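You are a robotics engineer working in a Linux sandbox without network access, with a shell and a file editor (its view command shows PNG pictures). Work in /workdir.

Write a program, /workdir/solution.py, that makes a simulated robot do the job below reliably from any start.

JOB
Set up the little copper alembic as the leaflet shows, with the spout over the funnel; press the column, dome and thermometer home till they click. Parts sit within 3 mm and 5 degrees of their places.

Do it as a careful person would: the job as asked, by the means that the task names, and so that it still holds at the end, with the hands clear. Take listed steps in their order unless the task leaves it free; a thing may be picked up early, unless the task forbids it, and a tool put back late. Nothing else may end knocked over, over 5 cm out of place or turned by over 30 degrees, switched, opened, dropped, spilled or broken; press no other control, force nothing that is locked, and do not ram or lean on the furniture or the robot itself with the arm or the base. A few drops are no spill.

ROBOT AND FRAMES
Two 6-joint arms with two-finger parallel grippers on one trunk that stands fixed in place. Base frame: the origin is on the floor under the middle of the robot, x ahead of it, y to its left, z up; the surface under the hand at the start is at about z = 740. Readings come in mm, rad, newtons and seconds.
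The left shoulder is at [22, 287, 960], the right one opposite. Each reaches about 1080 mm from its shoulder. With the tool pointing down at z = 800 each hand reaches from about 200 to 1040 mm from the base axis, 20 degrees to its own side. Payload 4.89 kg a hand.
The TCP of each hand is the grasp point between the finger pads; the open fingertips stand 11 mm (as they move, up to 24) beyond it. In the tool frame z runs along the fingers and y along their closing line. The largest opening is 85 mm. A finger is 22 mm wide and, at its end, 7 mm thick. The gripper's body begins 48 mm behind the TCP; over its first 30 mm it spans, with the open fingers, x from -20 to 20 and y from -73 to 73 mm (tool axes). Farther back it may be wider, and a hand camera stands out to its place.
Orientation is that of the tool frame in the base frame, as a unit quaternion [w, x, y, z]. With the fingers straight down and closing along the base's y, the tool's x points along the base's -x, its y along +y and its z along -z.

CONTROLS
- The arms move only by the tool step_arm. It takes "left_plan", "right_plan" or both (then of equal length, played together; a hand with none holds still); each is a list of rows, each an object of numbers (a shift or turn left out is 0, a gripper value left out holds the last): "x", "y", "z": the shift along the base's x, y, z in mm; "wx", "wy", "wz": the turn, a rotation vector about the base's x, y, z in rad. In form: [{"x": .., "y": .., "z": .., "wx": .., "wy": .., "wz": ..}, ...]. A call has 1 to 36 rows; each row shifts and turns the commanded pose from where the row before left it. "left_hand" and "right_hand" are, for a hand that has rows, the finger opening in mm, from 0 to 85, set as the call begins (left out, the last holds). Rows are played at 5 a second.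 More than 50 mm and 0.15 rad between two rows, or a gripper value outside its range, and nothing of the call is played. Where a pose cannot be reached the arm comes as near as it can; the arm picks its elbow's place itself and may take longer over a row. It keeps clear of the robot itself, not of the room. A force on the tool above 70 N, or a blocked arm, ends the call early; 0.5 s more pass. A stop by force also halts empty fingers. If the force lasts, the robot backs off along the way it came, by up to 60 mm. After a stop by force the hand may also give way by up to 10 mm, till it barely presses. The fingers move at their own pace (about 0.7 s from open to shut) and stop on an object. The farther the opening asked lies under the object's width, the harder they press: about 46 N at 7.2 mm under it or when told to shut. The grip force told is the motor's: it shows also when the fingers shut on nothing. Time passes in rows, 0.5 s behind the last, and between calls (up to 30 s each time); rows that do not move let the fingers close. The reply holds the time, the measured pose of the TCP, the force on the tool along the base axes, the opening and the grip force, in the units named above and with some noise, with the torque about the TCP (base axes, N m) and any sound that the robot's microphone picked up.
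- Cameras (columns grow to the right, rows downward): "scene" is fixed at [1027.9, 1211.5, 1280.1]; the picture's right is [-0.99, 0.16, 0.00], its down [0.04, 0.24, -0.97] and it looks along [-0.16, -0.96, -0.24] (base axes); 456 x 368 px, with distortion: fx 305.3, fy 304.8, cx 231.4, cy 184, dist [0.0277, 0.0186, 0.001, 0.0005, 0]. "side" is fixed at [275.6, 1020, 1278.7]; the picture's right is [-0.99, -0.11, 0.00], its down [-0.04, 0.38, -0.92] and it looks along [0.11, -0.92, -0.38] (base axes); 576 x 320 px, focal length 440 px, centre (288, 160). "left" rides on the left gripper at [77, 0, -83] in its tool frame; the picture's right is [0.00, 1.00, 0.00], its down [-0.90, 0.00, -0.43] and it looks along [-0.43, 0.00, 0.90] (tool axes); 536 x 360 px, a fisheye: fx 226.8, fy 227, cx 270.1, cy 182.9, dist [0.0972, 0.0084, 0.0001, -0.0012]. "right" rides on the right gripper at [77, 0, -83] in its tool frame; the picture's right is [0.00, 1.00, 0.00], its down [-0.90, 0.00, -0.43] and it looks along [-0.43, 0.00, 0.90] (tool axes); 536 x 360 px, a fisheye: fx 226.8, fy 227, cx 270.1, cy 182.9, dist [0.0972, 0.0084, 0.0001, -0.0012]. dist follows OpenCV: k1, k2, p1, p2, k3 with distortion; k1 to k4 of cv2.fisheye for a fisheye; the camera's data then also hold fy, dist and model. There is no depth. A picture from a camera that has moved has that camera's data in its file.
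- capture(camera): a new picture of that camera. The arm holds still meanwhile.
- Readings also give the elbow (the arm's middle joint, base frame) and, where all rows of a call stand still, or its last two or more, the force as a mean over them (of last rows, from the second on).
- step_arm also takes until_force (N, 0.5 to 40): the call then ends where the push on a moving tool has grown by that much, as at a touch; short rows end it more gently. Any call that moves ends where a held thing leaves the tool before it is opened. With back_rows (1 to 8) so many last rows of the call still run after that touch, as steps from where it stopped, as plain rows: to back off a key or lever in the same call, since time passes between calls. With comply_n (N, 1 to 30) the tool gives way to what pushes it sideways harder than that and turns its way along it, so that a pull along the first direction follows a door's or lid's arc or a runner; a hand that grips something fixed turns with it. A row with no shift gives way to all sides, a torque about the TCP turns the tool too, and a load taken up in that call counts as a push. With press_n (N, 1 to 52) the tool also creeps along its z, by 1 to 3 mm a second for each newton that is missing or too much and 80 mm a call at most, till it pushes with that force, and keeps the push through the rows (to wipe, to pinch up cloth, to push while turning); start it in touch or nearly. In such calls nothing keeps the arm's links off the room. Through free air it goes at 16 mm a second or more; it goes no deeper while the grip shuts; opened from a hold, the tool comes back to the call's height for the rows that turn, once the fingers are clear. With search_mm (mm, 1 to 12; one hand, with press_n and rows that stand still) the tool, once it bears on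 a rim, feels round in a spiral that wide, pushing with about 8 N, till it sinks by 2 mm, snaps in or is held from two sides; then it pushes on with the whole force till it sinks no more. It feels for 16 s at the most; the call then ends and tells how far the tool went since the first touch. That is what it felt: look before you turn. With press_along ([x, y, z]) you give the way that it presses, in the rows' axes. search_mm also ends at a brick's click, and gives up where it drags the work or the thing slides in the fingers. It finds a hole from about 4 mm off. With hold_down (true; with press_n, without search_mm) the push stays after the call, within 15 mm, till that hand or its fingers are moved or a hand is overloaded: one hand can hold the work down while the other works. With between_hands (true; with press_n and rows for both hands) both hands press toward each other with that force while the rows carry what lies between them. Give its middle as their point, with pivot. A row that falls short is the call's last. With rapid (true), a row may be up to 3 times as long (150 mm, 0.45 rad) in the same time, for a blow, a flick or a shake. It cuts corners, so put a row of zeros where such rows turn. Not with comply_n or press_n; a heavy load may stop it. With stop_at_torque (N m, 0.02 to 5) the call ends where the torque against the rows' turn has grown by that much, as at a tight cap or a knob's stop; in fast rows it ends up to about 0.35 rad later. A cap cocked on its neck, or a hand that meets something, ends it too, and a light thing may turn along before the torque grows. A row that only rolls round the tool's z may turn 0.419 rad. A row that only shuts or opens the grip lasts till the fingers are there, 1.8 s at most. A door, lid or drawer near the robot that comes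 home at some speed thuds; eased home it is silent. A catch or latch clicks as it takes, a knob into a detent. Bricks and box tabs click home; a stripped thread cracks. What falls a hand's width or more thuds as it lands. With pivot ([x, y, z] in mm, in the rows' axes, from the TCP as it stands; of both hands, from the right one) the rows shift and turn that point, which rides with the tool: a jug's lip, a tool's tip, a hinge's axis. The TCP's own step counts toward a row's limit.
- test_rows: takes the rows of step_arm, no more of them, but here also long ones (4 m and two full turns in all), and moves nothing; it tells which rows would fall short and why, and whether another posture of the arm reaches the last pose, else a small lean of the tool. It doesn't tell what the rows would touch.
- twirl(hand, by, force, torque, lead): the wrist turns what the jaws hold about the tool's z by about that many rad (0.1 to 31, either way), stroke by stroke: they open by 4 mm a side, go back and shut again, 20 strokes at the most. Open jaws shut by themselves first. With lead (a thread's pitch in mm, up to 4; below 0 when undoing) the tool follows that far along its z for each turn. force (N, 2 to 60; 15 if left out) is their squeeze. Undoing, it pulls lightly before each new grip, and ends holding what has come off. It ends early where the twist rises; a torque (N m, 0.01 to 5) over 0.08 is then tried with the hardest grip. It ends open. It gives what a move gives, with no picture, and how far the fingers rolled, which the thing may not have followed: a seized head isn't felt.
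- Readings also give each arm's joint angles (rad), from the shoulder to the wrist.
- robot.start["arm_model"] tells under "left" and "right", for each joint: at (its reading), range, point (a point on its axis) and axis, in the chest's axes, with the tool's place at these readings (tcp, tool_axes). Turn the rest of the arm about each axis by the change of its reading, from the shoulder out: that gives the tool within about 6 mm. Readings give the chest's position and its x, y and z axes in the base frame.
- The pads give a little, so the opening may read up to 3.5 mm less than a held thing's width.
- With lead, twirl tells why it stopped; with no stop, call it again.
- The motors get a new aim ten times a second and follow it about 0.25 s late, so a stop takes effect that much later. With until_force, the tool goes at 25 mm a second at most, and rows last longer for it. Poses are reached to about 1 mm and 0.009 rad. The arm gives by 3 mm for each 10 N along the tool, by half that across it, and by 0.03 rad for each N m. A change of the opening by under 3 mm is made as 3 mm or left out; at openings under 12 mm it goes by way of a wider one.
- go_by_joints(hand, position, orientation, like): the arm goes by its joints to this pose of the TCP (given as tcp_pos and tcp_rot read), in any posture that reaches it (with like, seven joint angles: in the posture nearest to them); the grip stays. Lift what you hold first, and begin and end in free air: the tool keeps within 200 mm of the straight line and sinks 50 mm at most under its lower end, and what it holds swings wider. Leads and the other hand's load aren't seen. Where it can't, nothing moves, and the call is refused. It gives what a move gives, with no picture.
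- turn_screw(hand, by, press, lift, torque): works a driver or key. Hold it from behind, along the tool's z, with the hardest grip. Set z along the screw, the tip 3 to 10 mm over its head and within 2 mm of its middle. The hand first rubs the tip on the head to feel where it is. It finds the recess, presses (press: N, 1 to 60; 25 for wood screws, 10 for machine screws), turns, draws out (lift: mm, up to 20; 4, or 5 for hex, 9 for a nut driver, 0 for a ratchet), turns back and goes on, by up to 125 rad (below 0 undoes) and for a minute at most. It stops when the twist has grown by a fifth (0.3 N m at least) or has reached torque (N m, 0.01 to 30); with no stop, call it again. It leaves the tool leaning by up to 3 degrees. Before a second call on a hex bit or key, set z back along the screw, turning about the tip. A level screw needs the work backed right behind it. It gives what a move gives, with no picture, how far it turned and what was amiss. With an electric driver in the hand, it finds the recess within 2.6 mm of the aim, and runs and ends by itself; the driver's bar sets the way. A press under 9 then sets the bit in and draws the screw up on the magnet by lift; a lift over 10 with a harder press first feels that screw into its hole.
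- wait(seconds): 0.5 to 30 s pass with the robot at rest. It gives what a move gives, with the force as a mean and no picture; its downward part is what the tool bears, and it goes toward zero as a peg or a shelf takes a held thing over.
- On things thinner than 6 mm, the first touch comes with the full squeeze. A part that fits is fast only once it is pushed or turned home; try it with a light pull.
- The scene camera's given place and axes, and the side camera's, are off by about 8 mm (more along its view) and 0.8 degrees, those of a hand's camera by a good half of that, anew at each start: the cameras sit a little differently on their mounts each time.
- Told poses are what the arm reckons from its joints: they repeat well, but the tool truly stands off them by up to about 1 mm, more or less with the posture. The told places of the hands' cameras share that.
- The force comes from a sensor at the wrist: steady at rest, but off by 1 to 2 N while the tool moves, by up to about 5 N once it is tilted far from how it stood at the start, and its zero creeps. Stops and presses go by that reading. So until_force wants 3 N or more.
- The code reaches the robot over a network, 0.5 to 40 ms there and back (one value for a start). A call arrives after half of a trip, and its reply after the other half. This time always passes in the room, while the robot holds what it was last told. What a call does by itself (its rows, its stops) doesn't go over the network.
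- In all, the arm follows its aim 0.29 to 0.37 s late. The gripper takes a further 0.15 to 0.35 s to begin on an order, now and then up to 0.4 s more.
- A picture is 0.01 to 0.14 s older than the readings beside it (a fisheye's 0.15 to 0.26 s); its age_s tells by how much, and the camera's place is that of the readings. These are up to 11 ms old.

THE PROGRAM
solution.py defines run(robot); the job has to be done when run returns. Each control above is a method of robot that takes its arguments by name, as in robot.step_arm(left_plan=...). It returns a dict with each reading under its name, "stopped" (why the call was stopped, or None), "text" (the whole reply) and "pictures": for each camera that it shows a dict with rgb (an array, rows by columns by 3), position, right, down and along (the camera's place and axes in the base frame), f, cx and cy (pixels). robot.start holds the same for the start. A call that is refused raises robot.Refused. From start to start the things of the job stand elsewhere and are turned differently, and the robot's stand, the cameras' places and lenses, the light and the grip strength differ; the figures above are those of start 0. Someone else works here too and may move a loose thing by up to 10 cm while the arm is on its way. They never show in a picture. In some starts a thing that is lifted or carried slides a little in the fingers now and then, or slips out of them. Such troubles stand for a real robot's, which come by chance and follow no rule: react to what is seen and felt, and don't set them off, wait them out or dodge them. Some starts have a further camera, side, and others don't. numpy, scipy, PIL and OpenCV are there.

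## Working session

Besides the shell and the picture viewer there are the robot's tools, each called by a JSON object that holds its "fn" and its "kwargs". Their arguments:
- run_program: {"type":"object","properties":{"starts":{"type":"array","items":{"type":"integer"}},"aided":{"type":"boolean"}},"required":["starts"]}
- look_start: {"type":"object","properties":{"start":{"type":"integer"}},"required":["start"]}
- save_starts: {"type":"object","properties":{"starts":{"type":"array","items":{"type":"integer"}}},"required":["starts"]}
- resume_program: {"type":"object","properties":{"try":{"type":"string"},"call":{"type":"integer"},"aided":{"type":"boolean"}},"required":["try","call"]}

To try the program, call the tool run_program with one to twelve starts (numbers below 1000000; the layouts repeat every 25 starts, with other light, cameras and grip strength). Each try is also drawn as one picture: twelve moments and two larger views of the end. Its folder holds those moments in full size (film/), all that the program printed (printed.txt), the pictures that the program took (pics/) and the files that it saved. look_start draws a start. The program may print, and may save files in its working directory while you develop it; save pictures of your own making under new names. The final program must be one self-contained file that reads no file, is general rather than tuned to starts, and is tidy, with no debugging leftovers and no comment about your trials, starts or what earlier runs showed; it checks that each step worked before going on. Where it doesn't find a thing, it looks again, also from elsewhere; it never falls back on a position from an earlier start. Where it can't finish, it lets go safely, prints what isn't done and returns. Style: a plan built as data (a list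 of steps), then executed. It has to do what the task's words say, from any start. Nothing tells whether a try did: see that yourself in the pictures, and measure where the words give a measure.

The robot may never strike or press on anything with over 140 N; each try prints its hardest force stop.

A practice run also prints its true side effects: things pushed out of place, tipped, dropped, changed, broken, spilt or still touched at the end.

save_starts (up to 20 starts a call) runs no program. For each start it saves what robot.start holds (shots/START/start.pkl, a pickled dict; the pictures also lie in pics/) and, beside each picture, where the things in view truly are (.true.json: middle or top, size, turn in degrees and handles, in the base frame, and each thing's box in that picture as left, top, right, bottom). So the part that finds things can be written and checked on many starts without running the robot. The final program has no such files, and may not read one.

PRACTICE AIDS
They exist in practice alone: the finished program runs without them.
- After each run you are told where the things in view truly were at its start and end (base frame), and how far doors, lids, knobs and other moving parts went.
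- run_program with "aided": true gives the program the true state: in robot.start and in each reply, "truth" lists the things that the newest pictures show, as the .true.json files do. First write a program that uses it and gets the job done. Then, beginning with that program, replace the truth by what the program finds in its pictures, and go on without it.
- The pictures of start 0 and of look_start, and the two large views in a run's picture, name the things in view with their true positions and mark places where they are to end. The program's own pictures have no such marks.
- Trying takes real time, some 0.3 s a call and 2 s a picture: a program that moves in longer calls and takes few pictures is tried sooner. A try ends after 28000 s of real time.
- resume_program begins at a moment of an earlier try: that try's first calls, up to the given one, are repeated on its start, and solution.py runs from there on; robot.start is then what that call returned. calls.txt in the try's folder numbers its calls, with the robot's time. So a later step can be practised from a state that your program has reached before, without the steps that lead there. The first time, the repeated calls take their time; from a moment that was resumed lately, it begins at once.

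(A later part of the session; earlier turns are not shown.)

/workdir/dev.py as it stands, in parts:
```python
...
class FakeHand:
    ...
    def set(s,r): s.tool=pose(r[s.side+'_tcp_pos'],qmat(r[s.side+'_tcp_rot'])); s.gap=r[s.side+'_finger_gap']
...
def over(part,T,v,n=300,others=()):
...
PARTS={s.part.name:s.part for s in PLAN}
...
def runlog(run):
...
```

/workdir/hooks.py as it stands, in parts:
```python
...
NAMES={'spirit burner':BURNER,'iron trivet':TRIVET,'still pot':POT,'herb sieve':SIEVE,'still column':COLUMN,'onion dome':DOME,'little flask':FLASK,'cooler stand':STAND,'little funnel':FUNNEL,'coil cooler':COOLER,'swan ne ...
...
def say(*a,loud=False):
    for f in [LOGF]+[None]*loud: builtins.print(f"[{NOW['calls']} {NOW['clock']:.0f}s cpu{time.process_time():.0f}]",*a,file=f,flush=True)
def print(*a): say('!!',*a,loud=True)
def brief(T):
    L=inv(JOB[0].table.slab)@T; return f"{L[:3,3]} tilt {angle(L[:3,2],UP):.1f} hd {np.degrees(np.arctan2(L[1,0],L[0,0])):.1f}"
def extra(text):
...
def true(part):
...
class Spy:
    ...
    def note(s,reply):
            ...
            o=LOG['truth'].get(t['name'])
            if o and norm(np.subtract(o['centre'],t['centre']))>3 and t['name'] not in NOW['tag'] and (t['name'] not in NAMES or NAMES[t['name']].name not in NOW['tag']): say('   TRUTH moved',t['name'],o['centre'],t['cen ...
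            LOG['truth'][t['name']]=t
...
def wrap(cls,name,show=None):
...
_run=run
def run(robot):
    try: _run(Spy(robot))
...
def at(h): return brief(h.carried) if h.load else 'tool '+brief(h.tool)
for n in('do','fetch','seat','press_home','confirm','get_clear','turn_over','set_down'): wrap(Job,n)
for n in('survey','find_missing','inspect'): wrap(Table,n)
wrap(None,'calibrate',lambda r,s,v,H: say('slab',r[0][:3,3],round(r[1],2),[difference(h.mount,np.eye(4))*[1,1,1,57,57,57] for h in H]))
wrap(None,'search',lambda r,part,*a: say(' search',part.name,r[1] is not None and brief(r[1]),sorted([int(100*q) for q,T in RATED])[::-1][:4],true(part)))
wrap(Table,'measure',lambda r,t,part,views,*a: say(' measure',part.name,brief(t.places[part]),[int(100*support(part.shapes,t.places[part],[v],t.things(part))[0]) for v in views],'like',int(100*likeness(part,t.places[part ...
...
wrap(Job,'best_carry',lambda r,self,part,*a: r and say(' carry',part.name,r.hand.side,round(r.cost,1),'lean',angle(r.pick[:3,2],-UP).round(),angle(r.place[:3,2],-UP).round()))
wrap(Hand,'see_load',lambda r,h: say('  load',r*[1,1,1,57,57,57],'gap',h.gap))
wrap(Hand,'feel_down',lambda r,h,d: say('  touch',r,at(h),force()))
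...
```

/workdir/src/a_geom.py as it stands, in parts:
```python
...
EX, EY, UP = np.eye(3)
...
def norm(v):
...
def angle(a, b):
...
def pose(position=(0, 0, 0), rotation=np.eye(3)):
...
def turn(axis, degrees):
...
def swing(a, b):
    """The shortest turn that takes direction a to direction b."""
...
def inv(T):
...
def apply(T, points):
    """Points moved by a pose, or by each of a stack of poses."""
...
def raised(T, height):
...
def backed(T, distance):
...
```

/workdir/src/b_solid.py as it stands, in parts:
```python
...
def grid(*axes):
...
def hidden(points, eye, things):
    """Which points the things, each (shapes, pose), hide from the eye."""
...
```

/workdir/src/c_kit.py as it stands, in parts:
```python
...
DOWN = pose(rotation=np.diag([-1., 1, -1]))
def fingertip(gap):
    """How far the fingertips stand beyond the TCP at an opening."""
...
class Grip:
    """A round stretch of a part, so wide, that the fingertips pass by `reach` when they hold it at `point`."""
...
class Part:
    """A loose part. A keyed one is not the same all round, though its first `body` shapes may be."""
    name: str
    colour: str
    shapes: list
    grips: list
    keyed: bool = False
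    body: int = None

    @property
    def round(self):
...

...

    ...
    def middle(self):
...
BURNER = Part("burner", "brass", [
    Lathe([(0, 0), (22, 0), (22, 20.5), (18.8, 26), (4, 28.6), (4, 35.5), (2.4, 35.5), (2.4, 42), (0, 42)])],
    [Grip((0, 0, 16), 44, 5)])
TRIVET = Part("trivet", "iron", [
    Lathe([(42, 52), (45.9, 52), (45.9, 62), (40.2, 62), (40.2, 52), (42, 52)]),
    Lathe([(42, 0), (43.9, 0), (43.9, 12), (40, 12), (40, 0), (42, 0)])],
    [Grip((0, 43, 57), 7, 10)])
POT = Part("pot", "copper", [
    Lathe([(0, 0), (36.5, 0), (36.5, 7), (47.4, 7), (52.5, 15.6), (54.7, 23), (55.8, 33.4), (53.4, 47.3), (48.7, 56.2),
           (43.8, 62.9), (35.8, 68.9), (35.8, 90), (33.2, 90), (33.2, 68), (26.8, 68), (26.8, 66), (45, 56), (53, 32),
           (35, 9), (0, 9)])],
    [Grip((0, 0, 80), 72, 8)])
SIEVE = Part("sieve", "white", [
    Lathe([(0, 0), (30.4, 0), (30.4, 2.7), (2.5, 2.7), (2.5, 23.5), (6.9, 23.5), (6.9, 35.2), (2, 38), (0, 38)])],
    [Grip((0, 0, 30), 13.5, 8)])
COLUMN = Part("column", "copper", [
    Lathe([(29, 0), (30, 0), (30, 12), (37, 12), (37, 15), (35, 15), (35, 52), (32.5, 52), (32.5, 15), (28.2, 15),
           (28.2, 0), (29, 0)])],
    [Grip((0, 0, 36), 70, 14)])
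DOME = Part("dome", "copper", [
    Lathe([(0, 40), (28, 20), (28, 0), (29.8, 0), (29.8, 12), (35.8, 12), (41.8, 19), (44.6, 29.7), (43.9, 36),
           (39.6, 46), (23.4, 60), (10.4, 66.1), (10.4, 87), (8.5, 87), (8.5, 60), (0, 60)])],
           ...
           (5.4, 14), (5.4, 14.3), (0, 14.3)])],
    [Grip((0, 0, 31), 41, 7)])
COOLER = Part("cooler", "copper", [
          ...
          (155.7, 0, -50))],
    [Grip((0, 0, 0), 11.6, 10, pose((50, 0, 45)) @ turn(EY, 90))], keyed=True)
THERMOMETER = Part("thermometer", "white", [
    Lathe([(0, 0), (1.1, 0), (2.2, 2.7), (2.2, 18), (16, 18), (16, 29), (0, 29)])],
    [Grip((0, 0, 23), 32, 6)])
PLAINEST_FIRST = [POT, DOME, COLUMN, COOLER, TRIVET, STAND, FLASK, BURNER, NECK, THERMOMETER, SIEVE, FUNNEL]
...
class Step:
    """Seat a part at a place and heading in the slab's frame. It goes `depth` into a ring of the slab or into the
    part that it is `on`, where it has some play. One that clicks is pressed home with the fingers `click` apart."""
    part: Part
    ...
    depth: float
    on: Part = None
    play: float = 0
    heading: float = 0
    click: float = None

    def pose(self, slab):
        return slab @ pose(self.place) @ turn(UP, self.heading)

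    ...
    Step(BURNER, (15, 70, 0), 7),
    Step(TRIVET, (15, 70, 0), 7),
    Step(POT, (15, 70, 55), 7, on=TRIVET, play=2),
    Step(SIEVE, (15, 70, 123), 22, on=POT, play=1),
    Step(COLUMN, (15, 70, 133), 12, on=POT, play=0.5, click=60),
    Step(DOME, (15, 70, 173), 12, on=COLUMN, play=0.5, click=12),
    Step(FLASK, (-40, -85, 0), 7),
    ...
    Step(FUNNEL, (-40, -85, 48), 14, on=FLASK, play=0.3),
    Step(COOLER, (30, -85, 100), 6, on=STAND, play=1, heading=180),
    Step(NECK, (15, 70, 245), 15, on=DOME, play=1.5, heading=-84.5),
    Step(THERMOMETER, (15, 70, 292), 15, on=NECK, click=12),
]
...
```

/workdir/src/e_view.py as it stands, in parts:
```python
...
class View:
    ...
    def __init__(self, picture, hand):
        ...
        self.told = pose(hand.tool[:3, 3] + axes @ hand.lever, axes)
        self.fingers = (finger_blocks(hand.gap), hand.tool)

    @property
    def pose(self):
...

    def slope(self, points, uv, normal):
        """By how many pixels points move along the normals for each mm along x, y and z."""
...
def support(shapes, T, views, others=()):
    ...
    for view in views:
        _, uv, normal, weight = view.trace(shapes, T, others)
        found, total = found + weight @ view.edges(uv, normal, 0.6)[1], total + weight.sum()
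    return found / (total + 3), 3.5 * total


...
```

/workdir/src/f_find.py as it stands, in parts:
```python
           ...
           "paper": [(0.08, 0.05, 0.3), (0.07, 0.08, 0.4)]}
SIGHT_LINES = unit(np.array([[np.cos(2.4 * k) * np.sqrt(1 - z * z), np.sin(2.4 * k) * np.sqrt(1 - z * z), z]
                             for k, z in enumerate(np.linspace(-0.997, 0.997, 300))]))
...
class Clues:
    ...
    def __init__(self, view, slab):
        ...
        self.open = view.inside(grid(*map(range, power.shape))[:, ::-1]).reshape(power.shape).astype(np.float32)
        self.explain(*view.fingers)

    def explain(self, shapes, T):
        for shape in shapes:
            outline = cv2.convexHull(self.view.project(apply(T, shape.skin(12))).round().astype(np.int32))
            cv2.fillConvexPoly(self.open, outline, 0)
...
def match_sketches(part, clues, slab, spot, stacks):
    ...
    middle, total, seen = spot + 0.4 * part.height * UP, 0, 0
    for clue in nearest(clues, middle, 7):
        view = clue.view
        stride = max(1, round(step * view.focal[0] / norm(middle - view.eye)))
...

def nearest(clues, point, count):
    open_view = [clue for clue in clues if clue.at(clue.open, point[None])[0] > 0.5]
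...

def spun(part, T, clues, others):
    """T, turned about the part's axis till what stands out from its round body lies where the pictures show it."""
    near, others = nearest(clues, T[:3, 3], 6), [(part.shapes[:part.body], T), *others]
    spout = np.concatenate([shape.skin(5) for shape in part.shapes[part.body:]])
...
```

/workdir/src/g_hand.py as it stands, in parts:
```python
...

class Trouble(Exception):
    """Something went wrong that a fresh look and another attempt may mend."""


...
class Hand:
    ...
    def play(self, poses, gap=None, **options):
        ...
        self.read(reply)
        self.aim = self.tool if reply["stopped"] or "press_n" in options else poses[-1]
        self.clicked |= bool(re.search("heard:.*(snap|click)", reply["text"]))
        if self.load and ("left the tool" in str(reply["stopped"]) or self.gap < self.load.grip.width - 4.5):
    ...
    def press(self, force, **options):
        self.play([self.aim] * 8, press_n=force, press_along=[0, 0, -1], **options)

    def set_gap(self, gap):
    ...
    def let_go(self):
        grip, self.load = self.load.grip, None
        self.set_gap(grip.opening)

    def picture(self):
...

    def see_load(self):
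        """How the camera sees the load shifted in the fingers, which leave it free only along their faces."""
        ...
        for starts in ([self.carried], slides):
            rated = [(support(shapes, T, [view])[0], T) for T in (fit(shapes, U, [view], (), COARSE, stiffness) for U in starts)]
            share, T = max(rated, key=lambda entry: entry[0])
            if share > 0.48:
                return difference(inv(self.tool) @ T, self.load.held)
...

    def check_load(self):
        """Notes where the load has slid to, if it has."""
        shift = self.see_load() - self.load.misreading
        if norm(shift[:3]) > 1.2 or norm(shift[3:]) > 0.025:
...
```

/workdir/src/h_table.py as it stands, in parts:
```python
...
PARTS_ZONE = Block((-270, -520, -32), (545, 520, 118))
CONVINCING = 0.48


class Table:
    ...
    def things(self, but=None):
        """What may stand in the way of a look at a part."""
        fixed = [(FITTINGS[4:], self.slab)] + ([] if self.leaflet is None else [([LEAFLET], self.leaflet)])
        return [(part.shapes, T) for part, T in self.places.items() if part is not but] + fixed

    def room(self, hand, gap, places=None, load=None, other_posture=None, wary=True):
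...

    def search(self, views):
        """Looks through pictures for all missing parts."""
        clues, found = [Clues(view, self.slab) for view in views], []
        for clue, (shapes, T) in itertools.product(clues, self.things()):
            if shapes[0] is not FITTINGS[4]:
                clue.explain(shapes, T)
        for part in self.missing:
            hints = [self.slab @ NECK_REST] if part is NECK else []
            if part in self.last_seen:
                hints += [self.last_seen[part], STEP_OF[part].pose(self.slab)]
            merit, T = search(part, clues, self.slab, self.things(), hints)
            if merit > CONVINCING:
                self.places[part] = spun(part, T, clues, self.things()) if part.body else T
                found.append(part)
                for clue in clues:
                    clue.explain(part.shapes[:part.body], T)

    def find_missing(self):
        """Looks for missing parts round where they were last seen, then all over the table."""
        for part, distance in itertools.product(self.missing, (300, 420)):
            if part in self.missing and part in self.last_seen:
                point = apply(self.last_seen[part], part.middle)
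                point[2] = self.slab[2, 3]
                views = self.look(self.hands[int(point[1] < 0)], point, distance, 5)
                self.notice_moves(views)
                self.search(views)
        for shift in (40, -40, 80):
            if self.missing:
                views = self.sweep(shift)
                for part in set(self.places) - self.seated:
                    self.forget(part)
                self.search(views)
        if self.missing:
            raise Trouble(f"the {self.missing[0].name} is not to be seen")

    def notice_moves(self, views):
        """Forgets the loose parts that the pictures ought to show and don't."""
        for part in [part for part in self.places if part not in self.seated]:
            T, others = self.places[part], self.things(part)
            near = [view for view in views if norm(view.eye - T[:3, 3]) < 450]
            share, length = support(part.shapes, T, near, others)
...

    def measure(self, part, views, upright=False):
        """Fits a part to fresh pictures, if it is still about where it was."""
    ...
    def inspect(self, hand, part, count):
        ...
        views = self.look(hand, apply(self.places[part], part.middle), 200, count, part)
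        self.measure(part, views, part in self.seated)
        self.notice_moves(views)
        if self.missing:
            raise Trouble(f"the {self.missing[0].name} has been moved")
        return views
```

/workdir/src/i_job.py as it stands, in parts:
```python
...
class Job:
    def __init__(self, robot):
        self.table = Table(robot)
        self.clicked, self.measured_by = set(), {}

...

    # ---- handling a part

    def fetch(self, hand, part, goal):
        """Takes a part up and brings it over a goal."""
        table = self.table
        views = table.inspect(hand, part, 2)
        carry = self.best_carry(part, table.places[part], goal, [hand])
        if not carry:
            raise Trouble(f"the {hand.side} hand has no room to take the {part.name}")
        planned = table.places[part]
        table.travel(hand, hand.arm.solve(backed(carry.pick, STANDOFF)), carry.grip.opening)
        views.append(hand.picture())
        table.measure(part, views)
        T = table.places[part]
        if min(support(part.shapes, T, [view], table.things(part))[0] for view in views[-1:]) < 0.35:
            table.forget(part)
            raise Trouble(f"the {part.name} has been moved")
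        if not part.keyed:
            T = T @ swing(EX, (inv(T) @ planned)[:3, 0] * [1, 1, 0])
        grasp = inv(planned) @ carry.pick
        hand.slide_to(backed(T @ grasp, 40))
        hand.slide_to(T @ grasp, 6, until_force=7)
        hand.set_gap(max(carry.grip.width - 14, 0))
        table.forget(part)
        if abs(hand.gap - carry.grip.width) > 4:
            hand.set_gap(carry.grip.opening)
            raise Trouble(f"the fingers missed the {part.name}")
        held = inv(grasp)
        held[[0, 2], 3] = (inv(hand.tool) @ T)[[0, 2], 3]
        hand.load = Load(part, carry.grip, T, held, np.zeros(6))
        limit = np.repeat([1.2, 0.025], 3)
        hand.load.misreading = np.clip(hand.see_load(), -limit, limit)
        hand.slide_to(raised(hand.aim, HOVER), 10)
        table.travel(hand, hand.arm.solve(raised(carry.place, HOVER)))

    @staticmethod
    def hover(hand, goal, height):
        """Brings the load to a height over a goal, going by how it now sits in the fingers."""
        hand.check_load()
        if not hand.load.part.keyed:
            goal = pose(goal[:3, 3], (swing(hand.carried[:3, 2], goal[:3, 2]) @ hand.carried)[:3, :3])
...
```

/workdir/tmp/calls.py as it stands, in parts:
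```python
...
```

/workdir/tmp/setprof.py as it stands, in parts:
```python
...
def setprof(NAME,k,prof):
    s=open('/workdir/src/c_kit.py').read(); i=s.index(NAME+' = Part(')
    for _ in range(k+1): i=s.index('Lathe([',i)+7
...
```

```bash
cd /workdir; python tmp/calls.py 011_start53 119 124; python tmp/calls.py 011_start53 152 157;  python tmp/calls.py 011_start57 277 281; grep -v "wax frame" runs/011_start55/log.txt | cut -c1-230 | grep -v "forget" | awk '/carry sieve/{f=1} f' | head -24; grep -n "press" runs/009_start0/printed.txt | head -20 | cut -c1-250
```

```text
119 feel_down 27 {'until_force': 4} [540.1, 120.7, 915.2] gap 71.6 F [-0.5, 0.5, -2.2] M [-0.1, -0.07, 0.02] stopped in row 22 (left hand): the force on the to
120 press 8 {'press_n': 7} [539.9, 120.6, 914.9] gap 71.6 F [-1.9, 1.3, 4.3] M [-0.04, -0.07, 0.03] 
122 do:pot 6 {'left_hand': 85.0} [539.8, 120.6, 914.9] gap 85.2 F [-0.2, 0.8, 0.2] M [-0.12, -0.03, 0.01] 
123 do:pot 13 {} [539.8, 120.6, 982.3] gap 85.2 F [-0.5, 0.1, -0.3] M [-0.03, -0.08, -0.01] 
124 inspect:pot 4 {'left_hand': 85.0} [555.9, 121.8, 980.1] gap 85.2 F [-0.4, 0.2, 0.5] M [-0.04, -0.06, 0.02] 
152 feel_down 21 {'until_force': 4} [540.0, 120.1, 943.3] gap 13.6 F [0.0, 0.6, 0.5] M [-0.08, -0.01, 0.01] stopped in row 14 (left hand): the force on the to
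153 press 8 {'press_n': 7} [540.4, 120.0, 942.9] gap 13.6 F [-0.8, 1.1, 6.8] M [-0.04, 0.02, -0.02] 
155 do:sieve 6 {'left_hand': 37.5} [540.4, 120.0, 942.9] gap 38.0 F [-0.4, 0.5, 0.6] M [-0.07, -0.05, 0.01] 
156 do:sieve 13 {} [538.7, 120.6, 1010.0] gap 38.0 F [0.2, 0.2, 0.5] M [-0.05, 0.01, -0.01] 
157 inspect:sieve 4 {'left_hand': 85.0} [556.3, 121.2, 1025.2] gap 85.2 F [-0.6, 0.6, 0.0] M [-0.11, -0.09, 0.0] 
277 press 8 {'press_n': 47} [493.9, 120.2, 932.0] gap 62.8 F [-2.0, -2.0, 46.1] M [1.23, 1.72, 0.13] 
278 press 8 {'press_n': 52} [493.9, 121.0, 931.0] gap 63.2 F [-2.3, -1.9, 51.8] M [1.35, 1.99, 0.15] 
279 press 8 {'press_n': 52} [494.0, 121.1, 930.9] gap 63.2 F [-2.4, -1.6, 51.7] M [1.36, 1.96, 0.13] 
280 press_home:column 10 {} [492.9, 117.9, 944.3] gap 60.4 F [1.1, -0.2, -0.7] M [-0.16, 0.02, 0.0] 
281 get_clear 13 {} [492.0, 118.0, 1014.8] gap 60.4 F [0.9, 1.1, -0.1] M [-0.13, 0.13, -0.01] 
[133 443s cpu78]  carry sieve right 3.4 lean 1.0 0.0
[141 472s cpu80]  measure pot [15.7 69.9 54.9] tilt 0.1 hd 90.8 [69, 72, 67] like 70 ([491.0, 70.0, 872.0], 0)
[145 484s cpu81]  measure sieve [-178.8   72.9  -21.5] tilt 1.1 hd 0.3 [68, 75] like 72 ([296.0, 73.0, 769.0], 0)
[145 484s cpu82]  carry sieve right 3.5 lean 1.0 0.0
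[147 489s cpu83]  measure sieve [-178.8   73.   -21.3] tilt 0.9 hd 0.3 [67, 74, 70] like 72 ([296.0, 73.0, 769.0], 0)
[151 498s cpu83]   load [-0.1  0.1  1.4  0.   1.5 -0. ] gap 14.0
[155 507s cpu83]   load [ 1.   0.2 -1.6  0.  -0.2  0. ] gap 14.0
[160 520s cpu83]   touch True [ 15.3  70.1 127.5] tilt 0.4 hd -29.8 [-0.1, -0.7, 1.5]
[161 522s cpu83]   press 7  [ 14.6  70.4 126.3] tilt 0.2 hd -29.9 [-1.4, -1.1, 5.0] 14.0
[162 522s cpu84]   load [-1.6 -0.1  2.7  0.1  0.2  0. ] gap 14.0
[171 550s cpu85] !! While setting the sieve: the sieve is not where it was
[187 605s cpu90]  search sieve [-24.9 -70.3  40.1] tilt 155.6 hd -81.8 [26, 26, 24, 22] ([491.0, 71.0, 914.0], 0)
[199 646s cpu94]  search sieve [82.5 44.4 37.2] tilt 93.8 hd -8.5 [40, 38, 34, 27] ([491.0, 71.0, 914.0], 0)
[240 793s cpu100]  search dome [-160.   206.8  -21.9] tilt 0.3 hd 0.0 [68, 68, 26, 21] ([315.0, 207.0, 793.0], 0)
[240 793s cpu105]  search column [-39.8 215.  -22.2] tilt 0.4 hd 0.0 [67, 67, 47, 47] ([435.0, 215.0, 776.0], 0)
[240 793s cpu108]  search cooler [  84.  -318.8  -21.7] tilt 0.2 hd -152.9 [64, 63, 47, 46] ([541.0, -328.0, 792.0], 0)
[240 793s cpu113]  search stand [167.4  42.6 -32. ] tilt 0.4 hd 0.0 [66, 66, 64, 47] ([642.0, 42.0, 793.0], 0)
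[240 793s cpu117]  search flask [-157.9 -231.2  -21.5] tilt 0.4 hd 0.0 [72, 72, 39, 37] ([317.0, -231.0, 781.0], 0)
[240 793s cpu126]  search swan neck [-169.1   -0.    53.8] tilt 1.5 hd -90.4 [62, 62, 60, 59] ([305.0, -78.0, 819.0], 0)
[240 793s cpu130]  search thermometer [-232.5 -322.7  -32. ] tilt 0.2 hd -0.1 [65, 64, 60, 57] ([242.0, -323.0, 754.0], 0)
[240 793s cpu134]  search sieve [ 96.7 -23.7  -9.4] tilt 44.0 hd 0.1 [30, 27, 26, 22] ([491.0, 71.0, 914.0], 0)
[240 793s cpu138]  search funnel [ -88.4 -411.4  -28.8] tilt 59.4 hd -165.0 [65, 64, 30, 30] ([371.0, -416.0, 753.0], 58)
[275 918s cpu145]  search dome [-159.6  206.9  -22.2] tilt 0.4 hd 0.1 [69, 69, 23, 23] ([315.0, 207.0, 793.0], 0)
[275 918s cpu149]  search column [-40.1 214.9 -22.2] tilt 0.0 hd 0.0 [65, 65, 45, 45] ([435.0, 215.0, 776.0], 0)
20:[55 190s cpu22]   press 8 1.3 [ 0.1 -0.1] [-1.3  1.   7.7]
28:[83 265s cpu27]   press 8 -0.0 [-0.1  0.4] [-2.9  1.7  8. ]
36:[111 337s cpu32]   press 8 0.1 [-0.1 -0.3] [-1.5  1.2  4.9]
44:[142 424s cpu36]   press 8 0.5 [-0.2  0.5] [-2.  -1.5  9. ]
52:[170 496s cpu42]   press 12 0.6 [-0.1  0.7] [-0.3  0.  10.9]
53:[171 498s cpu42]   press 20 0.5 [0.3 0.4] [-1.6  0.6 19.4]
54:[172 500s cpu42]   press 28 -4.4 [0.6 0.6] [-0.7  0.  24.2]
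56:[173 502s cpu42]   press 36 -7.9 [0.  0.6] [-5.2 -3.4 34.7]
64:[201 576s cpu47]   press 12 1.8 [0.5 0.2] [-1.2 -0.9 10.4]
65:[202 578s cpu47]   press 20 1.7 [0.6 0.3] [-1.9 -1.6 18.7]
66:[203 580s cpu47]   press 28 1.5 [0.7 0.3] [-2.8 -2.3 26.7]
67:[204 582s cpu47]   press 36 -1.9 [0.7 0.6] [-1.1 -1.3 33.2]
69:[205 584s cpu47]   press 44 -3.4 [0.5 0.1] [-5.  -3.9 42. ]
77:[233 663s cpu50]   press 8 0.3 [ 0.5 -0.1] [-1.9  0.1  7.4]
85:[259 729s cpu56]   press 8 -0.2 [0.3 0.4] [-1.7  0.3  2.7]
93:[285 791s cpu60]   press 8 -2.8 [ 0.4 -0.1] [-1.1  0.3  7.8]
101:[313 865s cpu66]   press 8 -0.8 [0.6 0.3] [-2.3 -0.5  6. ]
109:[343 953s cpu70]   press 8 -0.8 [0.2 0.4] [0.1 0.9 7. ]
118:[373 1049s cpu74]   press 12 8.3 [ 0.7 -1. ] [-1.8 -1.1 11.5]
120:[374 1051s cpu74]   press 20 4.1 [ 0.3 -0.7] [-1.4 -2.1 18.7]
```

```bash
cd /workdir; cat > tmp/v4.py <<'E'
import sys; sys.path.insert(0,'/workdir')
from dev import *
ims=[]
for run,a,b in (('011_start55',164,171),('011_start50',182,189)):
    V,L=runlog(run); W=[v for v in V if a<=v.e['call']<=b]; P=W[0].e['places']; others=[(PARTS[k].shapes,T) for k,T in P.items() if k!='sieve']
    T=STEP_OF[SIEVE].pose(L['slab']); print(inv(L['slab'])@P['sieve'][:,3])
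    U=fit(SIEVE.shapes,T,W,others); C=[Clues(v,L['slab']) for v in W]
    print(inv(L['slab'])@U[:,3],support(SIEVE.shapes,U,W,others),likeness(SIEVE,U,C,others))
    for c in C:
        p=apply(U,SIEVE.core); p=p[~hidden(p,c.view.eye,others)]; print(np.median(sample(c.tint,c.view.project(p)[None])[0],axis=0))
    ims.append(np.hstack([over(SIEVE,U,v,260,others) for v in W]))
cv2.imwrite('tmp/a.png',np.vstack(ims)[...,::-1])
E
rm -f tmp/a.png; python tmp/v4.py
```

```text
[ 16.08  70.52 124.73   1.  ]
[ 16.    70.72 123.28   1.  ] (np.float64(0.6900543413109653), np.float64(732.6163890658261)) 0.30453827942971573
[-0.11  0.03 -0.18]
[ 0.15  0.11 -0.82]
[ 0.1   0.05 -0.16]
[ 10.25  74.77 127.53   1.  ]
[ 15.16  70.17 122.65   1.  ] (np.float64(0.6444834148260778), np.float64(725.6121408460814)) 0.24738751864214875
[ 0.03 -0.06 -0.03]
[ 0.1   0.14 -0.53]
[ 0.17  0.29 -0.65]
```

View /workdir/tmp/a.png

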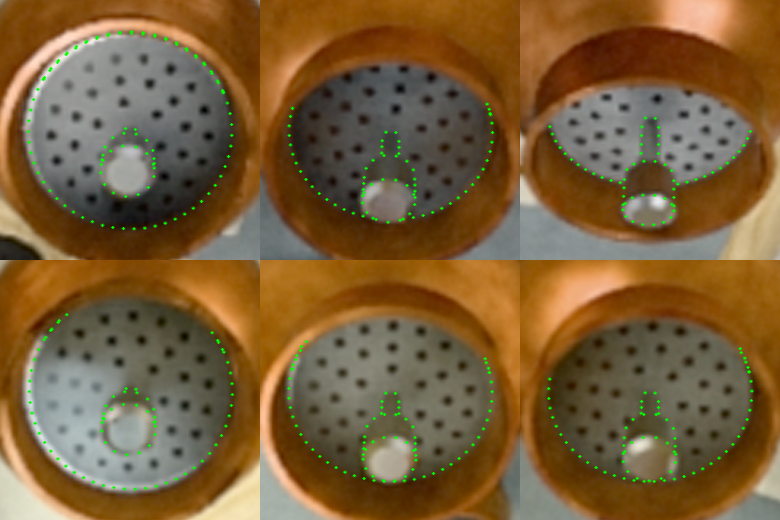

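```bash
cd /workdir
python - <<'E'
import re
def sub(f,a,b,n=1):
    s=open(f).read(); assert s.count(a)>=1,(f,a); open(f,'w').write(s.replace(a,b) if n==0 else s.replace(a,b,n))
k='src/c_kit.py'
sub(k,'''    """A loose part. A keyed one is not the same all round, though its first `body` shapes may be."""
    name: str
    colour: str
    shapes: list
    grips: list
    keyed: bool = False
    body: int = None
''','''    """A loose part. A keyed one is not the same all round, though its first `body` shapes may be."""
    name: str
    colour: str
    shapes: list
    grips: list
    keyed: bool = False
    body: int = None
    stands: bool = True
''')
sub(k,'[Grip((0, 0, 36), 70, 14)])','[Grip((0, 0, 33), 70, 14)])')
sub(k,'[Grip((0, 0, 31), 41, 7)])','[Grip((0, 0, 31), 41, 7)], stands=False)')
sub(k,'turn(EY, 90))], keyed=True)','turn(EY, 90))], keyed=True, stands=False)')
sub(k,'[Grip((0, 0, 23), 32, 6)])','[Grip((0, 0, 23), 32, 6)], stands=False)')
sub(k,'''    part that it is `on`, where it has some play. One that clicks is pressed home with the fingers `click` apart."""''',
'''    part that it is `on`, where it has some play, and then is in the way of the parts that it stands `over`."""''')
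sub(k,'''    on: Part = None
    play: float = 0
    heading: float = 0
    click: float = None
''','''    on: Part = None
    over: Part = None
    play: float = 0
    heading: float = 0
    click: bool = False
    flat_top: bool = False
''')
sub(k,'Step(TRIVET, (15, 70, 0), 7),','Step(TRIVET, (15, 70, 0), 7, over=BURNER),')
sub(k,'on=POT, play=0.5, click=60','on=POT, over=SIEVE, play=0.5, click=True')
sub(k,'on=COLUMN, play=0.5, click=12','on=COLUMN, play=0.5, click=True')
sub(k,'on=STAND, play=1, heading=180','on=STAND, over=FUNNEL, play=1, heading=180')
sub(k,'on=DOME, play=1.5, heading=-84.5','on=DOME, over=COOLER, play=1.5, heading=-84.5')
sub(k,'on=NECK, click=12','on=NECK, click=True, flat_top=True')

v='src/e_view.py'
sub(v,'''        self.fingers = (finger_blocks(hand.gap), hand.tool)
''','''        self.fingers = (finger_blocks(hand.gap), hand.tool)
        self.telling = np.ones(self.rgb.shape[:2], np.float32)
''')
sub(v,'''    def slope(self''','''    def discount(self, shapes, T):
        """Notes that edges along the outline of a known thing tell nothing about other things."""
        for u, v in self.trace(shapes, T, pixels=2)[1].round().astype(int).tolist():
            cv2.circle(self.telling, (u, v), 1, 0.15, -1)

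    def slope(self''')
sub(v,'''        _, uv, normal, weight = view.trace(shapes, T, others)
        found, total = found + weight @ view.edges(uv, normal, 0.6)[1], total + weight.sum()
''','''        _, uv, normal, weight = view.trace(shapes, T, others)
        weight = weight * view.telling[tuple(uv.round().astype(int).T[::-1])]
        found, total = found + weight @ view.edges(uv, normal, 0.6)[1], total + weight.sum()
''')

f='src/f_find.py'
s=open(f).read()
a=s.index('def nearest(clues'); b=s.index('def spun(')
s=s[:a]+'''def nearest(clues, point, count, others):
    ranked = sorted(clues, key=lambda clue: norm(point - clue.view.eye))
    return list(itertools.islice((clue for clue in ranked if clue.view.sees(point[None], others)[0]), count))


def likeness(part, T, clues, others):
    """How well edges and colours bear out that a part is at a pose."""
    share, _ = support(part.shapes[:part.body], T, [clue.view for clue in clues], others)
    points, values = apply(T, part.core), [np.zeros(5)]
    for clue in clues:
        colour = np.maximum(clue.colour(part.colour), clue.colour(IN_SHADE.get(part.colour, part.colour)))
        values.append(clue.at(colour, points)[0][clue.view.sees(points, others)])
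    return share * min(np.concatenate(values).mean() / 0.25, 1)


def settle(part, T, clues, others):
    """The pose near T that suits the pictures best, after its merit."""
    near = nearest(clues, apply(T, part.middle), 6, others)
    reaches = ROUGH if part.round else (7, 7, 5, 5) + ROUGH
    T = fit(part.shapes[:part.body], T, [clue.view for clue in near], others, reaches)
    return likeness(part, T, near, others), T


def search(part, clues, slab, others, hints):
    """The best pose for a part among the hints or else anywhere on the table, after its merit."""
    rated = [(0, None)] + [settle(part, T, clues, others) for T in hints]
    if max(merit for merit, _ in rated) < CERTAIN:
        stacks, tried = {}, []
        guesses = [guess for spot in likely_spots(part, clues, slab, 18)
                   for guess in match_sketches(part, clues, slab, spot, stacks)]
        for _, T in sorted(guesses, key=lambda guess: -guess[0] - 0.02 * (guess[1][2, 2] > 0.85)):
            if len(tried) < 8 and all(norm(apply(T, part.middle) - apply(U, part.middle)) > 0.3 * part.radius
                                      or angle(T[:3, 2], U[:3, 2]) > 20 for U in tried):
                tried.append(T)
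        for merit, T in (settle(part, T, clues, others) for T in tried):
            points = apply(inv(slab) @ T, part.core)
            afloat = abs((points[:, 2] - floor_height(points)).min())
            rated.append((merit - 0.02 * np.clip(afloat - 2.5, 0, 10), T))
    return max(rated, key=lambda entry: entry[0])


'''+s[b:]
s=s.replace('near, others = nearest(clues, T[:3, 3], 6), [(part.shapes[:part.body], T), *others]','near, others = nearest(clues, apply(T, part.middle), 6, others), [(part.shapes[:part.body], T), *others]')
s=s.replace('''    for clue in nearest(clues, middle, 7):
''','''    for clue in nearest([clue for clue in clues if clue.at(clue.open, middle[None])[0] > 0.5], middle, 7, []):
''')
s=s.replace('''SIGHT_LINES =''','''IN_SHADE = {"white": "steel"}
CONVINCING, CERTAIN = 0.48, 0.6
SIGHT_LINES =''',1)
open(f,'w').write(s)

h='src/g_hand.py'
sub(h,'''

class Trouble''','''
GIVE = 0.42  # mm by which a press leaves the commanded pose ahead of the tool, for each newton


class Trouble''')
sub(h,'''        self.aim = self.tool if reply["stopped"] or "press_n" in options else poses[-1]
''','''        self.aim = self.tool if reply["stopped"] else poses[-1]
''')
sub(h,'''        self.play([self.aim] * 8, press_n=force, press_along=[0, 0, -1], **options)
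''','''        if not self.play([self.aim] * 8, press_n=force, press_along=[0, 0, -1], **options):
            self.aim = raised(self.tool, -GIVE * force)

    def press_till_click(self, travel):
        """Presses harder and harder, till something clicks or the hand has sunk by more than travel."""
        height = self.tool[2, 3]
        for force in (13, 18, 23, 28, 34, 40, 46, 52, 52):
            if not self.clicked and height - self.tool[2, 3] < travel:
                self.press(force)
''')
sub(h,'''        self.set_gap(grip.opening)
''','''        self.play([self.tool] * 6, grip.opening)
''')
sub(h,'''            rated = [(support(shapes, T, [view])[0], T) for T in (fit(shapes, U, [view], (), COARSE, stiffness) for U in starts)]
            share, T = max(rated, key=lambda entry: entry[0])
''','''            poses = [fit(shapes, T, [view], others, COARSE, stiffness) for T in starts]
            share, T = max(((support(shapes, T, [view], others)[0], T) for T in poses), key=lambda entry: entry[0])
''')
sub(h,'def see_load(self):','def see_load(self, others):')
sub(h,'def check_load(self):','def check_load(self, others):')
sub(h,'self.see_load() - ','self.see_load(others) - ')

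t='src/h_table.py'
sub(t,'CONVINCING = 0.48\n','')
s=open(t).read()
a=s.index('    def search(self, views):'); b=s.index('    def measure(self')
s=s[:a]+'''    def search(self, views):
        """Looks through pictures for all missing parts."""
        clues = [Clues(view, self.slab) for view in views]
        for clue in clues:
            clue.view.discount(FITTINGS[:4], self.slab)
            for shapes, T in self.things()[1:]:
                clue.explain(shapes, T)
        for part in self.missing:
            hints = [self.slab @ NECK_REST] if part is NECK else []
            if part in self.last_seen:
                hints += [self.last_seen[part], STEP_OF[part].pose(self.slab)]
            merit, T = search(part, clues, self.slab, self.things(), hints)
            if merit > CONVINCING:
                self.places[part] = spun(part, T, clues, self.things()) if part.body else T
                for clue in clues:
                    clue.explain(part.shapes[:part.body], T)

    def find_missing(self):
        """Looks for missing parts round where they were last seen, then all over the table."""
        for part, distance in itertools.product(self.missing, (280, 400)):
            if part in self.missing and part in self.last_seen:
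                point = apply(self.last_seen[part], part.middle)
                point[2] = self.slab[2, 3] + 40
                views = self.look(self.hands[int(point[1] < 0)], point, distance, 5)
                self.notice_moves(views)
                self.search(views)
        for shift in (40, -40):
            if self.missing:
                views = self.sweep(shift)
                for part in set(self.places) - self.seated:
                    self.forget(part)
                self.search(views)
        if self.missing:
            raise Trouble(f"the {self.missing[0].name} is not to be seen")

    def is_gone(self, part, views):
        """Whether the pictures ought to show a part at its place, and don't."""
        T, others = self.places[part], self.things(part)
        near = [view for view in views if norm(view.eye - T[:3, 3]) < 450]
        share, length = support(part.shapes, T, near, others)
        if length < 3.5 * part.radius or share > 0.45:
            return False
        U = fit(part.shapes, T, near, others, ROUGH, np.diag([1, 1, 1, 3e3, 3e3, 3e3]))
        return support(part.shapes, U, near, others)[0] < 0.4

    def notice_moves(self, views, parts=None):
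        for part in parts or set(self.places) - self.seated:
            if self.is_gone(part, views):
                self.forget(part)

'''+s[b:]
s=s.replace('''        fixed = [(FITTINGS[4:], self.slab)] + ([] if self.leaflet is None else [([LEAFLET], self.leaflet)])
        return [(part.shapes, T) for part, T in self.places.items() if part is not but] + fixed
''','''        fixed = [(FITTINGS[4:], self.slab)] + ([] if self.leaflet is None else [([LEAFLET], self.leaflet)])
        return fixed + [(part.shapes, T) for part, T in self.places.items() if part is not but]
''')
s=s.replace('''        self.measure(part, views, part in self.seated)
        self.notice_moves(views)
        if self.missing:
            raise Trouble(f"the {self.missing[0].name} has been moved")
        return views
''','''        self.measure(part, views, part in self.seated)
        self.expect_unmoved(views)
        return views

    def expect_unmoved(self, views, parts=None):
        self.notice_moves(views, parts)
        if self.missing:
            raise Trouble(f"the {self.missing[0].name} has been moved")

    def free_spots(self, part):
        """A few roomy and level places on the board, as poses."""
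        spots = grid(range(-190, 91, 20), range(-360, 361, 20), [BOARD.high[2]])
        reach = part.radius * np.array([EX, EY, -EX, -EY])
        level = (floor_height(spots[:, None] + reach) == BOARD.high[2]).all(axis=1)
        skins = [apply(inv(self.slab) @ T, other.hull) for other, T in self.places.items() if other is not part]
        room = cKDTree(np.concatenate(skins + [FITTINGS_SKIN])[:, :2]).query(spots[:, :2])[0]
        merit = np.where(level & (room > part.radius + 12), room - 0.1 * abs(spots[:, 1]), -np.inf)
        chosen = []
        while len(chosen) < 4 and np.isfinite(merit).any():
            chosen.append(spots[merit.argmax()])
            merit[norm(spots - chosen[-1]) < 90] = -np.inf
        return [self.slab @ pose(spot) for spot in chosen]
''')
open(t,'w').write(s)
sub(f,'''        self.explain(*view.fingers)

    def explain(self, shapes, T):
        for shape in shapes:
''','''        self.cover(*view.fingers)

    def explain(self, shapes, T):
        self.cover(shapes, T)
        self.view.discount(shapes, T)

    def cover(self, shapes, T):
        for shape in shapes:
''')

j='src/i_job.py'
s=open(j).read()
a=s.index('    # ---- handling a part'); b=s.index('def run(robot)')
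s=s[:a]+'''    # ---- handling a part

    def fetch(self, hand, part, goal):
        """Takes a part up and brings it over a goal."""
        table = self.table
        views = table.inspect(hand, part, 2)
        planned = table.places[part]
        carry = self.best_carry(part, planned, goal, [hand])
        if not carry:
            raise Trouble(f"the {hand.side} hand has no room to take the {part.name}")
        table.travel(hand, hand.arm.solve(backed(carry.pick, STANDOFF)), carry.grip.opening)
        views.append(hand.picture())
        table.expect_unmoved(views[-1:], [part])
        table.measure(part, views)
        T, grasp = table.places[part], inv(planned) @ carry.pick
        if not part.keyed:
            T = T @ swing(EX, (inv(T) @ planned)[:3, 0] * [1, 1, 0])
        hand.slide_to(backed(T @ grasp, 45))
        hand.slide_to(T @ grasp, 6, until_force=7)
        table.expect_unmoved([hand.picture()], [part])
        hand.set_gap(max(carry.grip.width - 14, 0))
        table.forget(part)
        if abs(hand.gap - carry.grip.width) > 4:
            hand.set_gap(carry.grip.opening)
            raise Trouble(f"the fingers missed the {part.name}")
        held = inv(grasp)
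        held[[0, 2], 3] = (inv(hand.tool) @ T)[[0, 2], 3]
        hand.load = Load(part, carry.grip, T, held, np.zeros(6))
        limit = np.repeat([1.2, 0.025], 3)
        hand.load.misreading = np.clip(hand.see_load(table.things()), -limit, limit)
        hand.slide_to(raised(hand.aim, HOVER), 10)
        table.travel(hand, hand.arm.solve(raised(carry.place, HOVER)))

    def hover(self, hand, goal, height):
        """Brings the load to a height over a goal, going by how it now sits in the fingers."""
        hand.check_load(self.table.things())
        if not hand.load.part.keyed:
            goal = pose(goal[:3, 3], (swing(hand.carried[:3, 2], goal[:3, 2]) @ hand.carried)[:3, :3])
        for lift in (max(hand.carried[2, 3] - goal[2, 3] - 15, height), height, height):
            hand.slide_to(raised(goal, lift) @ inv(hand.load.held), 10)

    def release(self, hand, T):
        self.table.places[hand.load.part] = T
        hand.let_go()
        hand.slide_to(backed(hand.aim, STANDOFF), 12)

    def set_down(self, hand, goal):
        self.hover(hand, goal, 25)
        hand.feel_down(35)
        self.release(hand, hand.carried)

    def seat(self, hand, step, goal):
        """Lowers the load into its seat, feeling round for it if it lands on the rim."""
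        for radius in (4, 6, 9):
            self.hover(hand, goal, step.depth + 12)
            if not hand.feel_down(step.depth + 22):
                raise Trouble(f"nothing is there to carry the {step.part.name}")
            hand.press(7)
            if hand.carried[2, 3] - goal[2, 3] > step.depth / 2 and not hand.clicked:
                hand.press(10, search_mm=radius)
            if hand.carried[2, 3] - goal[2, 3] < step.depth / 2 or hand.clicked:
                return
            hand.slide_to(raised(hand.tool, 25), 6)
        raise Trouble(f"the {step.part.name} does not go into its seat")

    def press_on_top(self, hand, part):
        """Presses a part home with the fingertips."""
        table, gap = self.table, 8
        top = pose(apply(table.places[part], part.height * UP))
        tools = np.array([top @ turn(UP, h) @ backed(DOWN, fingertip(gap)) for h in range(0, 360, 15)])
        room = table.room(hand, gap, {other: T for other, T in table.places.items() if other is not part})
        free = tools[np.minimum(room.clearance_at(tools), room.clearance_at(raised(tools, 30))) > WORK_MARGIN]
        if not len(free):
            raise Trouble(f"there is no room to press the {part.name} home")
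        tool = free[norm((hand.arm.solve(free) - hand.posture) * JOINT_WEIGHT).argmin()]
        hand.set_gap(gap)
        table.travel(hand, hand.arm.solve(raised(tool, 30)))
        hand.slide_to(raised(tool, 16))
        if hand.feel_down(24):
            hand.press_till_click(9)
        hand.play([raised(hand.tool, height) for height in (2, 5, 9, 14, 18, 20, 20)])
        hand.slide_to(raised(hand.aim, 30), 10)

    def set_aside(self, part, goal=None):
        """Puts a part down on the board; if possible so that it can be taken from there to a goal."""
        table, options = self.table, []
        upright = [turn(UP, heading) for heading in (0, 90, 180, 270)[:4 if part.keyed else 1] if part.stands]
        lying = [turn(UP, heading) @ (turn(EY, -90) if part.round else turn(EX, 90)) for heading in range(0, 360, 45)]
        for attitude, spot in itertools.product(upright + lying, table.free_spots(part)):
            T = attitude @ pose(-part.middle)
            T = spot @ raised(T, -apply(T, part.skin)[:, 2].min())
            carry = self.best_carry(part, table.places[part], T, table.hands)
            if carry:
                options.append((carry.hand, T))
                if goal is None or self.best_carry(part, T, goal, table.hands):
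                    options.reverse()
                    break
        if not options:
            raise Trouble(f"no hand can take the {part.name}")
        hand, T = options[0]
        self.fetch(hand, part, T)
        self.set_down(hand, T)
        if T[2, 2] < 0.9:
            table.withdraw(hand)
            table.forget(part)

    # ---- the steps

    def confirm(self, hand, step, leniency):
        """Looks whether the part of a step sits where it belongs."""
        table, part = self.table, step.part
        table.inspect(hand, part, 3)
        self.measured_by[part] = hand
        T, goal = table.places[part], step.pose(table.slab)
        distance = norm(apply(T, part.middle[2] * UP) - apply(goal, part.middle[2] * UP))
        degrees = max(angle(T[:3, k], goal[:3, k]) for k in ((0, 2) if part.keyed else (2,)))
        if not self.is_fast(part) and (distance > 2.5 + leniency or degrees > 4 + leniency):
            table.seated.discard(part)
            raise Trouble(f"the {part.name} sits {distance:.1f} mm and {degrees:.0f} degrees off its place")

    def covering(self, part):
        """The seated parts that stand on or over a part, topmost first."""
        above = [step.part for step in PLAN if part in (step.on, step.over) and step.part in self.table.seated]
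        return [top for other in above for top in self.covering(other) + [other]]

    def is_fast(self, part):
        return any(other in self.clicked for other in [part, *self.covering(part)])

    def do(self, step, leniency):
        table, part = self.table, step.part
        if part in self.clicked:
            table.seated.add(part)
            return self.confirm(table.hands[0], step, leniency)
        if self.covering(part) and not self.is_fast(part):
            return self.set_aside(self.covering(part)[0])
        carry = self.best_carry(part, table.places[part], self.goal(step), table.hands)
        if not carry:
            self.regrips += 1
            return self.set_aside(part, self.goal(step))
        hand = carry.hand
        if step.on and self.measured_by.get(step.on) is not hand:
            self.confirm(hand, STEP_OF[step.on], leniency + 1)
        goal = self.goal(step)
        self.fetch(hand, part, goal)
        hand.clicked = False
        try:
            self.seat(hand, step, goal)
            if step.click:
                hand.press_till_click(9)
            self.release(hand, goal)
            if step.flat_top and not hand.clicked:
                self.press_on_top(hand, part)
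        finally:
            if step.click and hand.clicked:
                self.clicked.add(part)
        if step.click and not hand.clicked:
            raise Trouble(f"the {part.name} did not click")
        table.seated.add(part)
        self.confirm(hand, step, leniency)

    def get_clear(self):
        """After a trouble: puts back what the hands still hold, and takes them away from the parts."""
        for hand in self.table.hands:
            if hand.load and not hand.load.lost:
                origin = hand.load.origin
                hand.slide_to(raised(hand.tool, 30), 10)
                self.table.travel(hand, hand.arm.solve(raised(origin, HOVER) @ inv(hand.load.held)))
                self.set_down(hand, origin)
            elif hand.load:
                self.table.last_seen[hand.load.part] = hand.carried
                self.doubted = [part for part in self.table.seated if not self.covering(part)]
                hand.let_go()
            if norm((hand.posture - hand.arm.home) * JOINT_WEIGHT) > 20:
                self.table.withdraw(hand)

    @property
    def to_do(self):
        return [step for step in PLAN if step.part not in self.table.seated]

    def complete(self):
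        """Works through the plan; a step that fails, or comes undone, is taken up again."""
        self.table.survey()
        failures, troubled, last_look = dict.fromkeys(PLAN, 0), False, [FUNNEL, COOLER]
        while self.to_do or troubled or self.doubted or last_look:
            step = (self.to_do or PLAN[-1:])[0]
            try:
                if troubled:
                    self.get_clear()
                    troubled = False
                elif self.table.missing:
                    self.table.find_missing()
                elif self.doubted:
                    part = self.doubted.pop()
                    if part in self.table.seated:
                        self.confirm(self.measured_by.get(part, self.table.hands[0]), STEP_OF[part], 1)
                elif self.to_do:
                    self.do(step, 0.4 * failures[step])
                else:
                    self.doubted, last_look = last_look, []
            except Trouble as trouble:
                print(f"While setting the {step.part.name}: {trouble}")
                failures[step], troubled = failures[step] + 1, True
                if failures[step] > ATTEMPTS:
                    raise
            if self.regrips > 2 * ATTEMPTS:
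                raise Trouble(f"no grip takes the {step.part.name} to its place")


'''+s[b:]
s=s.replace('self.clicked, self.measured_by = set(), {}','self.clicked, self.measured_by, self.doubted, self.regrips = set(), {}, [], 0')
open(j,'w').write(s)

o='hooks.py'
sub(o,"'press_home','confirm','get_clear','turn_over','set_down'","'press_on_top','confirm','get_clear','set_aside','set_down'")
sub(o,"wrap(None,'search',lambda r,part,*a: say(' search',part.name,r[1] is not None and brief(r[1]),sorted([int(100*q) for q,T in RATED])[::-1][:4],true(part)))",
"RATED=[]\nwrap(None,'settle',lambda r,*a: RATED.append(int(100*r[0])))\nwrap(None,'search',lambda r,part,*a: (say(' search',part.name,r[1] is not None and brief(r[1]),int(100*r[0]),sorted(RATED)[::-1][:4],true(part)),RATED.clear()))\nwrap(Table,'is_gone',lambda r,t,part,views: (r or len(views)==1) and say('  gone?',part.name,r,np.array(support(part.shapes,t.places[part],views,t.things(part)))*[100,1]))")
sub(o,"lambda r,h: say('  load'","lambda r,h,o: say('  load'")
sub(o,"if o and norm(","if o and t['name'] in NAMES and norm(")
sub(o,"def print(*a): say('!!',*a,loud=True)","""def print(*a):
    say('!!',*a,loud=True); NOW['troubles']=NOW.get('troubles',0)+1
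    if NOW['troubles']==9 or (sum('not to be seen' in str(x) for x in a) and NOW.setdefault('unseen',NOW['calls'])<NOW['calls']): raise RuntimeError('cut short in development')""")
E
./build.sh hooks.py; python -c "import solution"; cat tmp/s1.py tmp/s1.sh
```

```text
exec(open('/workdir/dev.py').read())
import os
ORDER=[POT,DOME,COLUMN,COOLER,TRIVET,STAND,FLASK,BURNER,NECK,SIEVE,THERMOMETER,FUNNEL]
for run in sys.argv[1:]:
    V,L=runlog(run); V=[v for v in V if v.tag=='/survey']; P=refposes(run); slab=L['slab']; t0=time.time()
    C=[Clues(v,slab) for v in V]; LF=find_leaflet(C,slab)[0]; others=[([LEAFLET],LF),(FITTINGS[4:],slab)]
    for c in C: c.explain([LEAFLET],LF)
    for part in ORDER:
        R=P[part.name]; m=apply(R,part.middle)
        if os.environ.get('ONLY') and part.name[:4] not in os.environ['ONLY']:
            others.append((part.shapes,R)); [c.explain(part.shapes,R) for c in C]; continue
        sp=likely_spots(part,C,slab,18); d=norm((np.array(sp)-m)[:,:2]); t1=time.time()
        best=search(part,C,slab,others); out=[best if q==best[0] else (q,T) for q,T in RATED]; lab=['*' if norm(apply(T,part.middle)-m)<4 and angle(T[:3,2],R[:3,2])<9 and (not part.keyed or angle(T[:3,0],R[:3,0])<9) else '+' if norm(apply(T,part.middle)-m)<25 else '-' for q,T in out]
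        s=''
        for l in '*+-':
            Q=[(q,k) for k,((q,T),a) in enumerate(zip(out,lab)) if a==l]
            s+=(lambda q,k:f'{l}{lab.index(l)}:{q*100:.0f}'.ljust(6))(*max(Q)) if Q else ' '*6
        print(part.name[:6].ljust(6),run[9:],f'{d.argmin():2d} {d.min():2.0f}',s,'BAD' if lab[np.argmax([q for q,T in out])]!='*' else '   ',flush=True)
        others.append((part.shapes,R))
        for c in C: c.explain(part.shapes,R)
export OMP_NUM_THREADS=1 OPENBLAS_NUM_THREADS=1
echo "$@" | tr ' ' '\n' | xargs -P2 -n1 python tmp/s1.py | sort -s -k1,1 | paste - - - 
```

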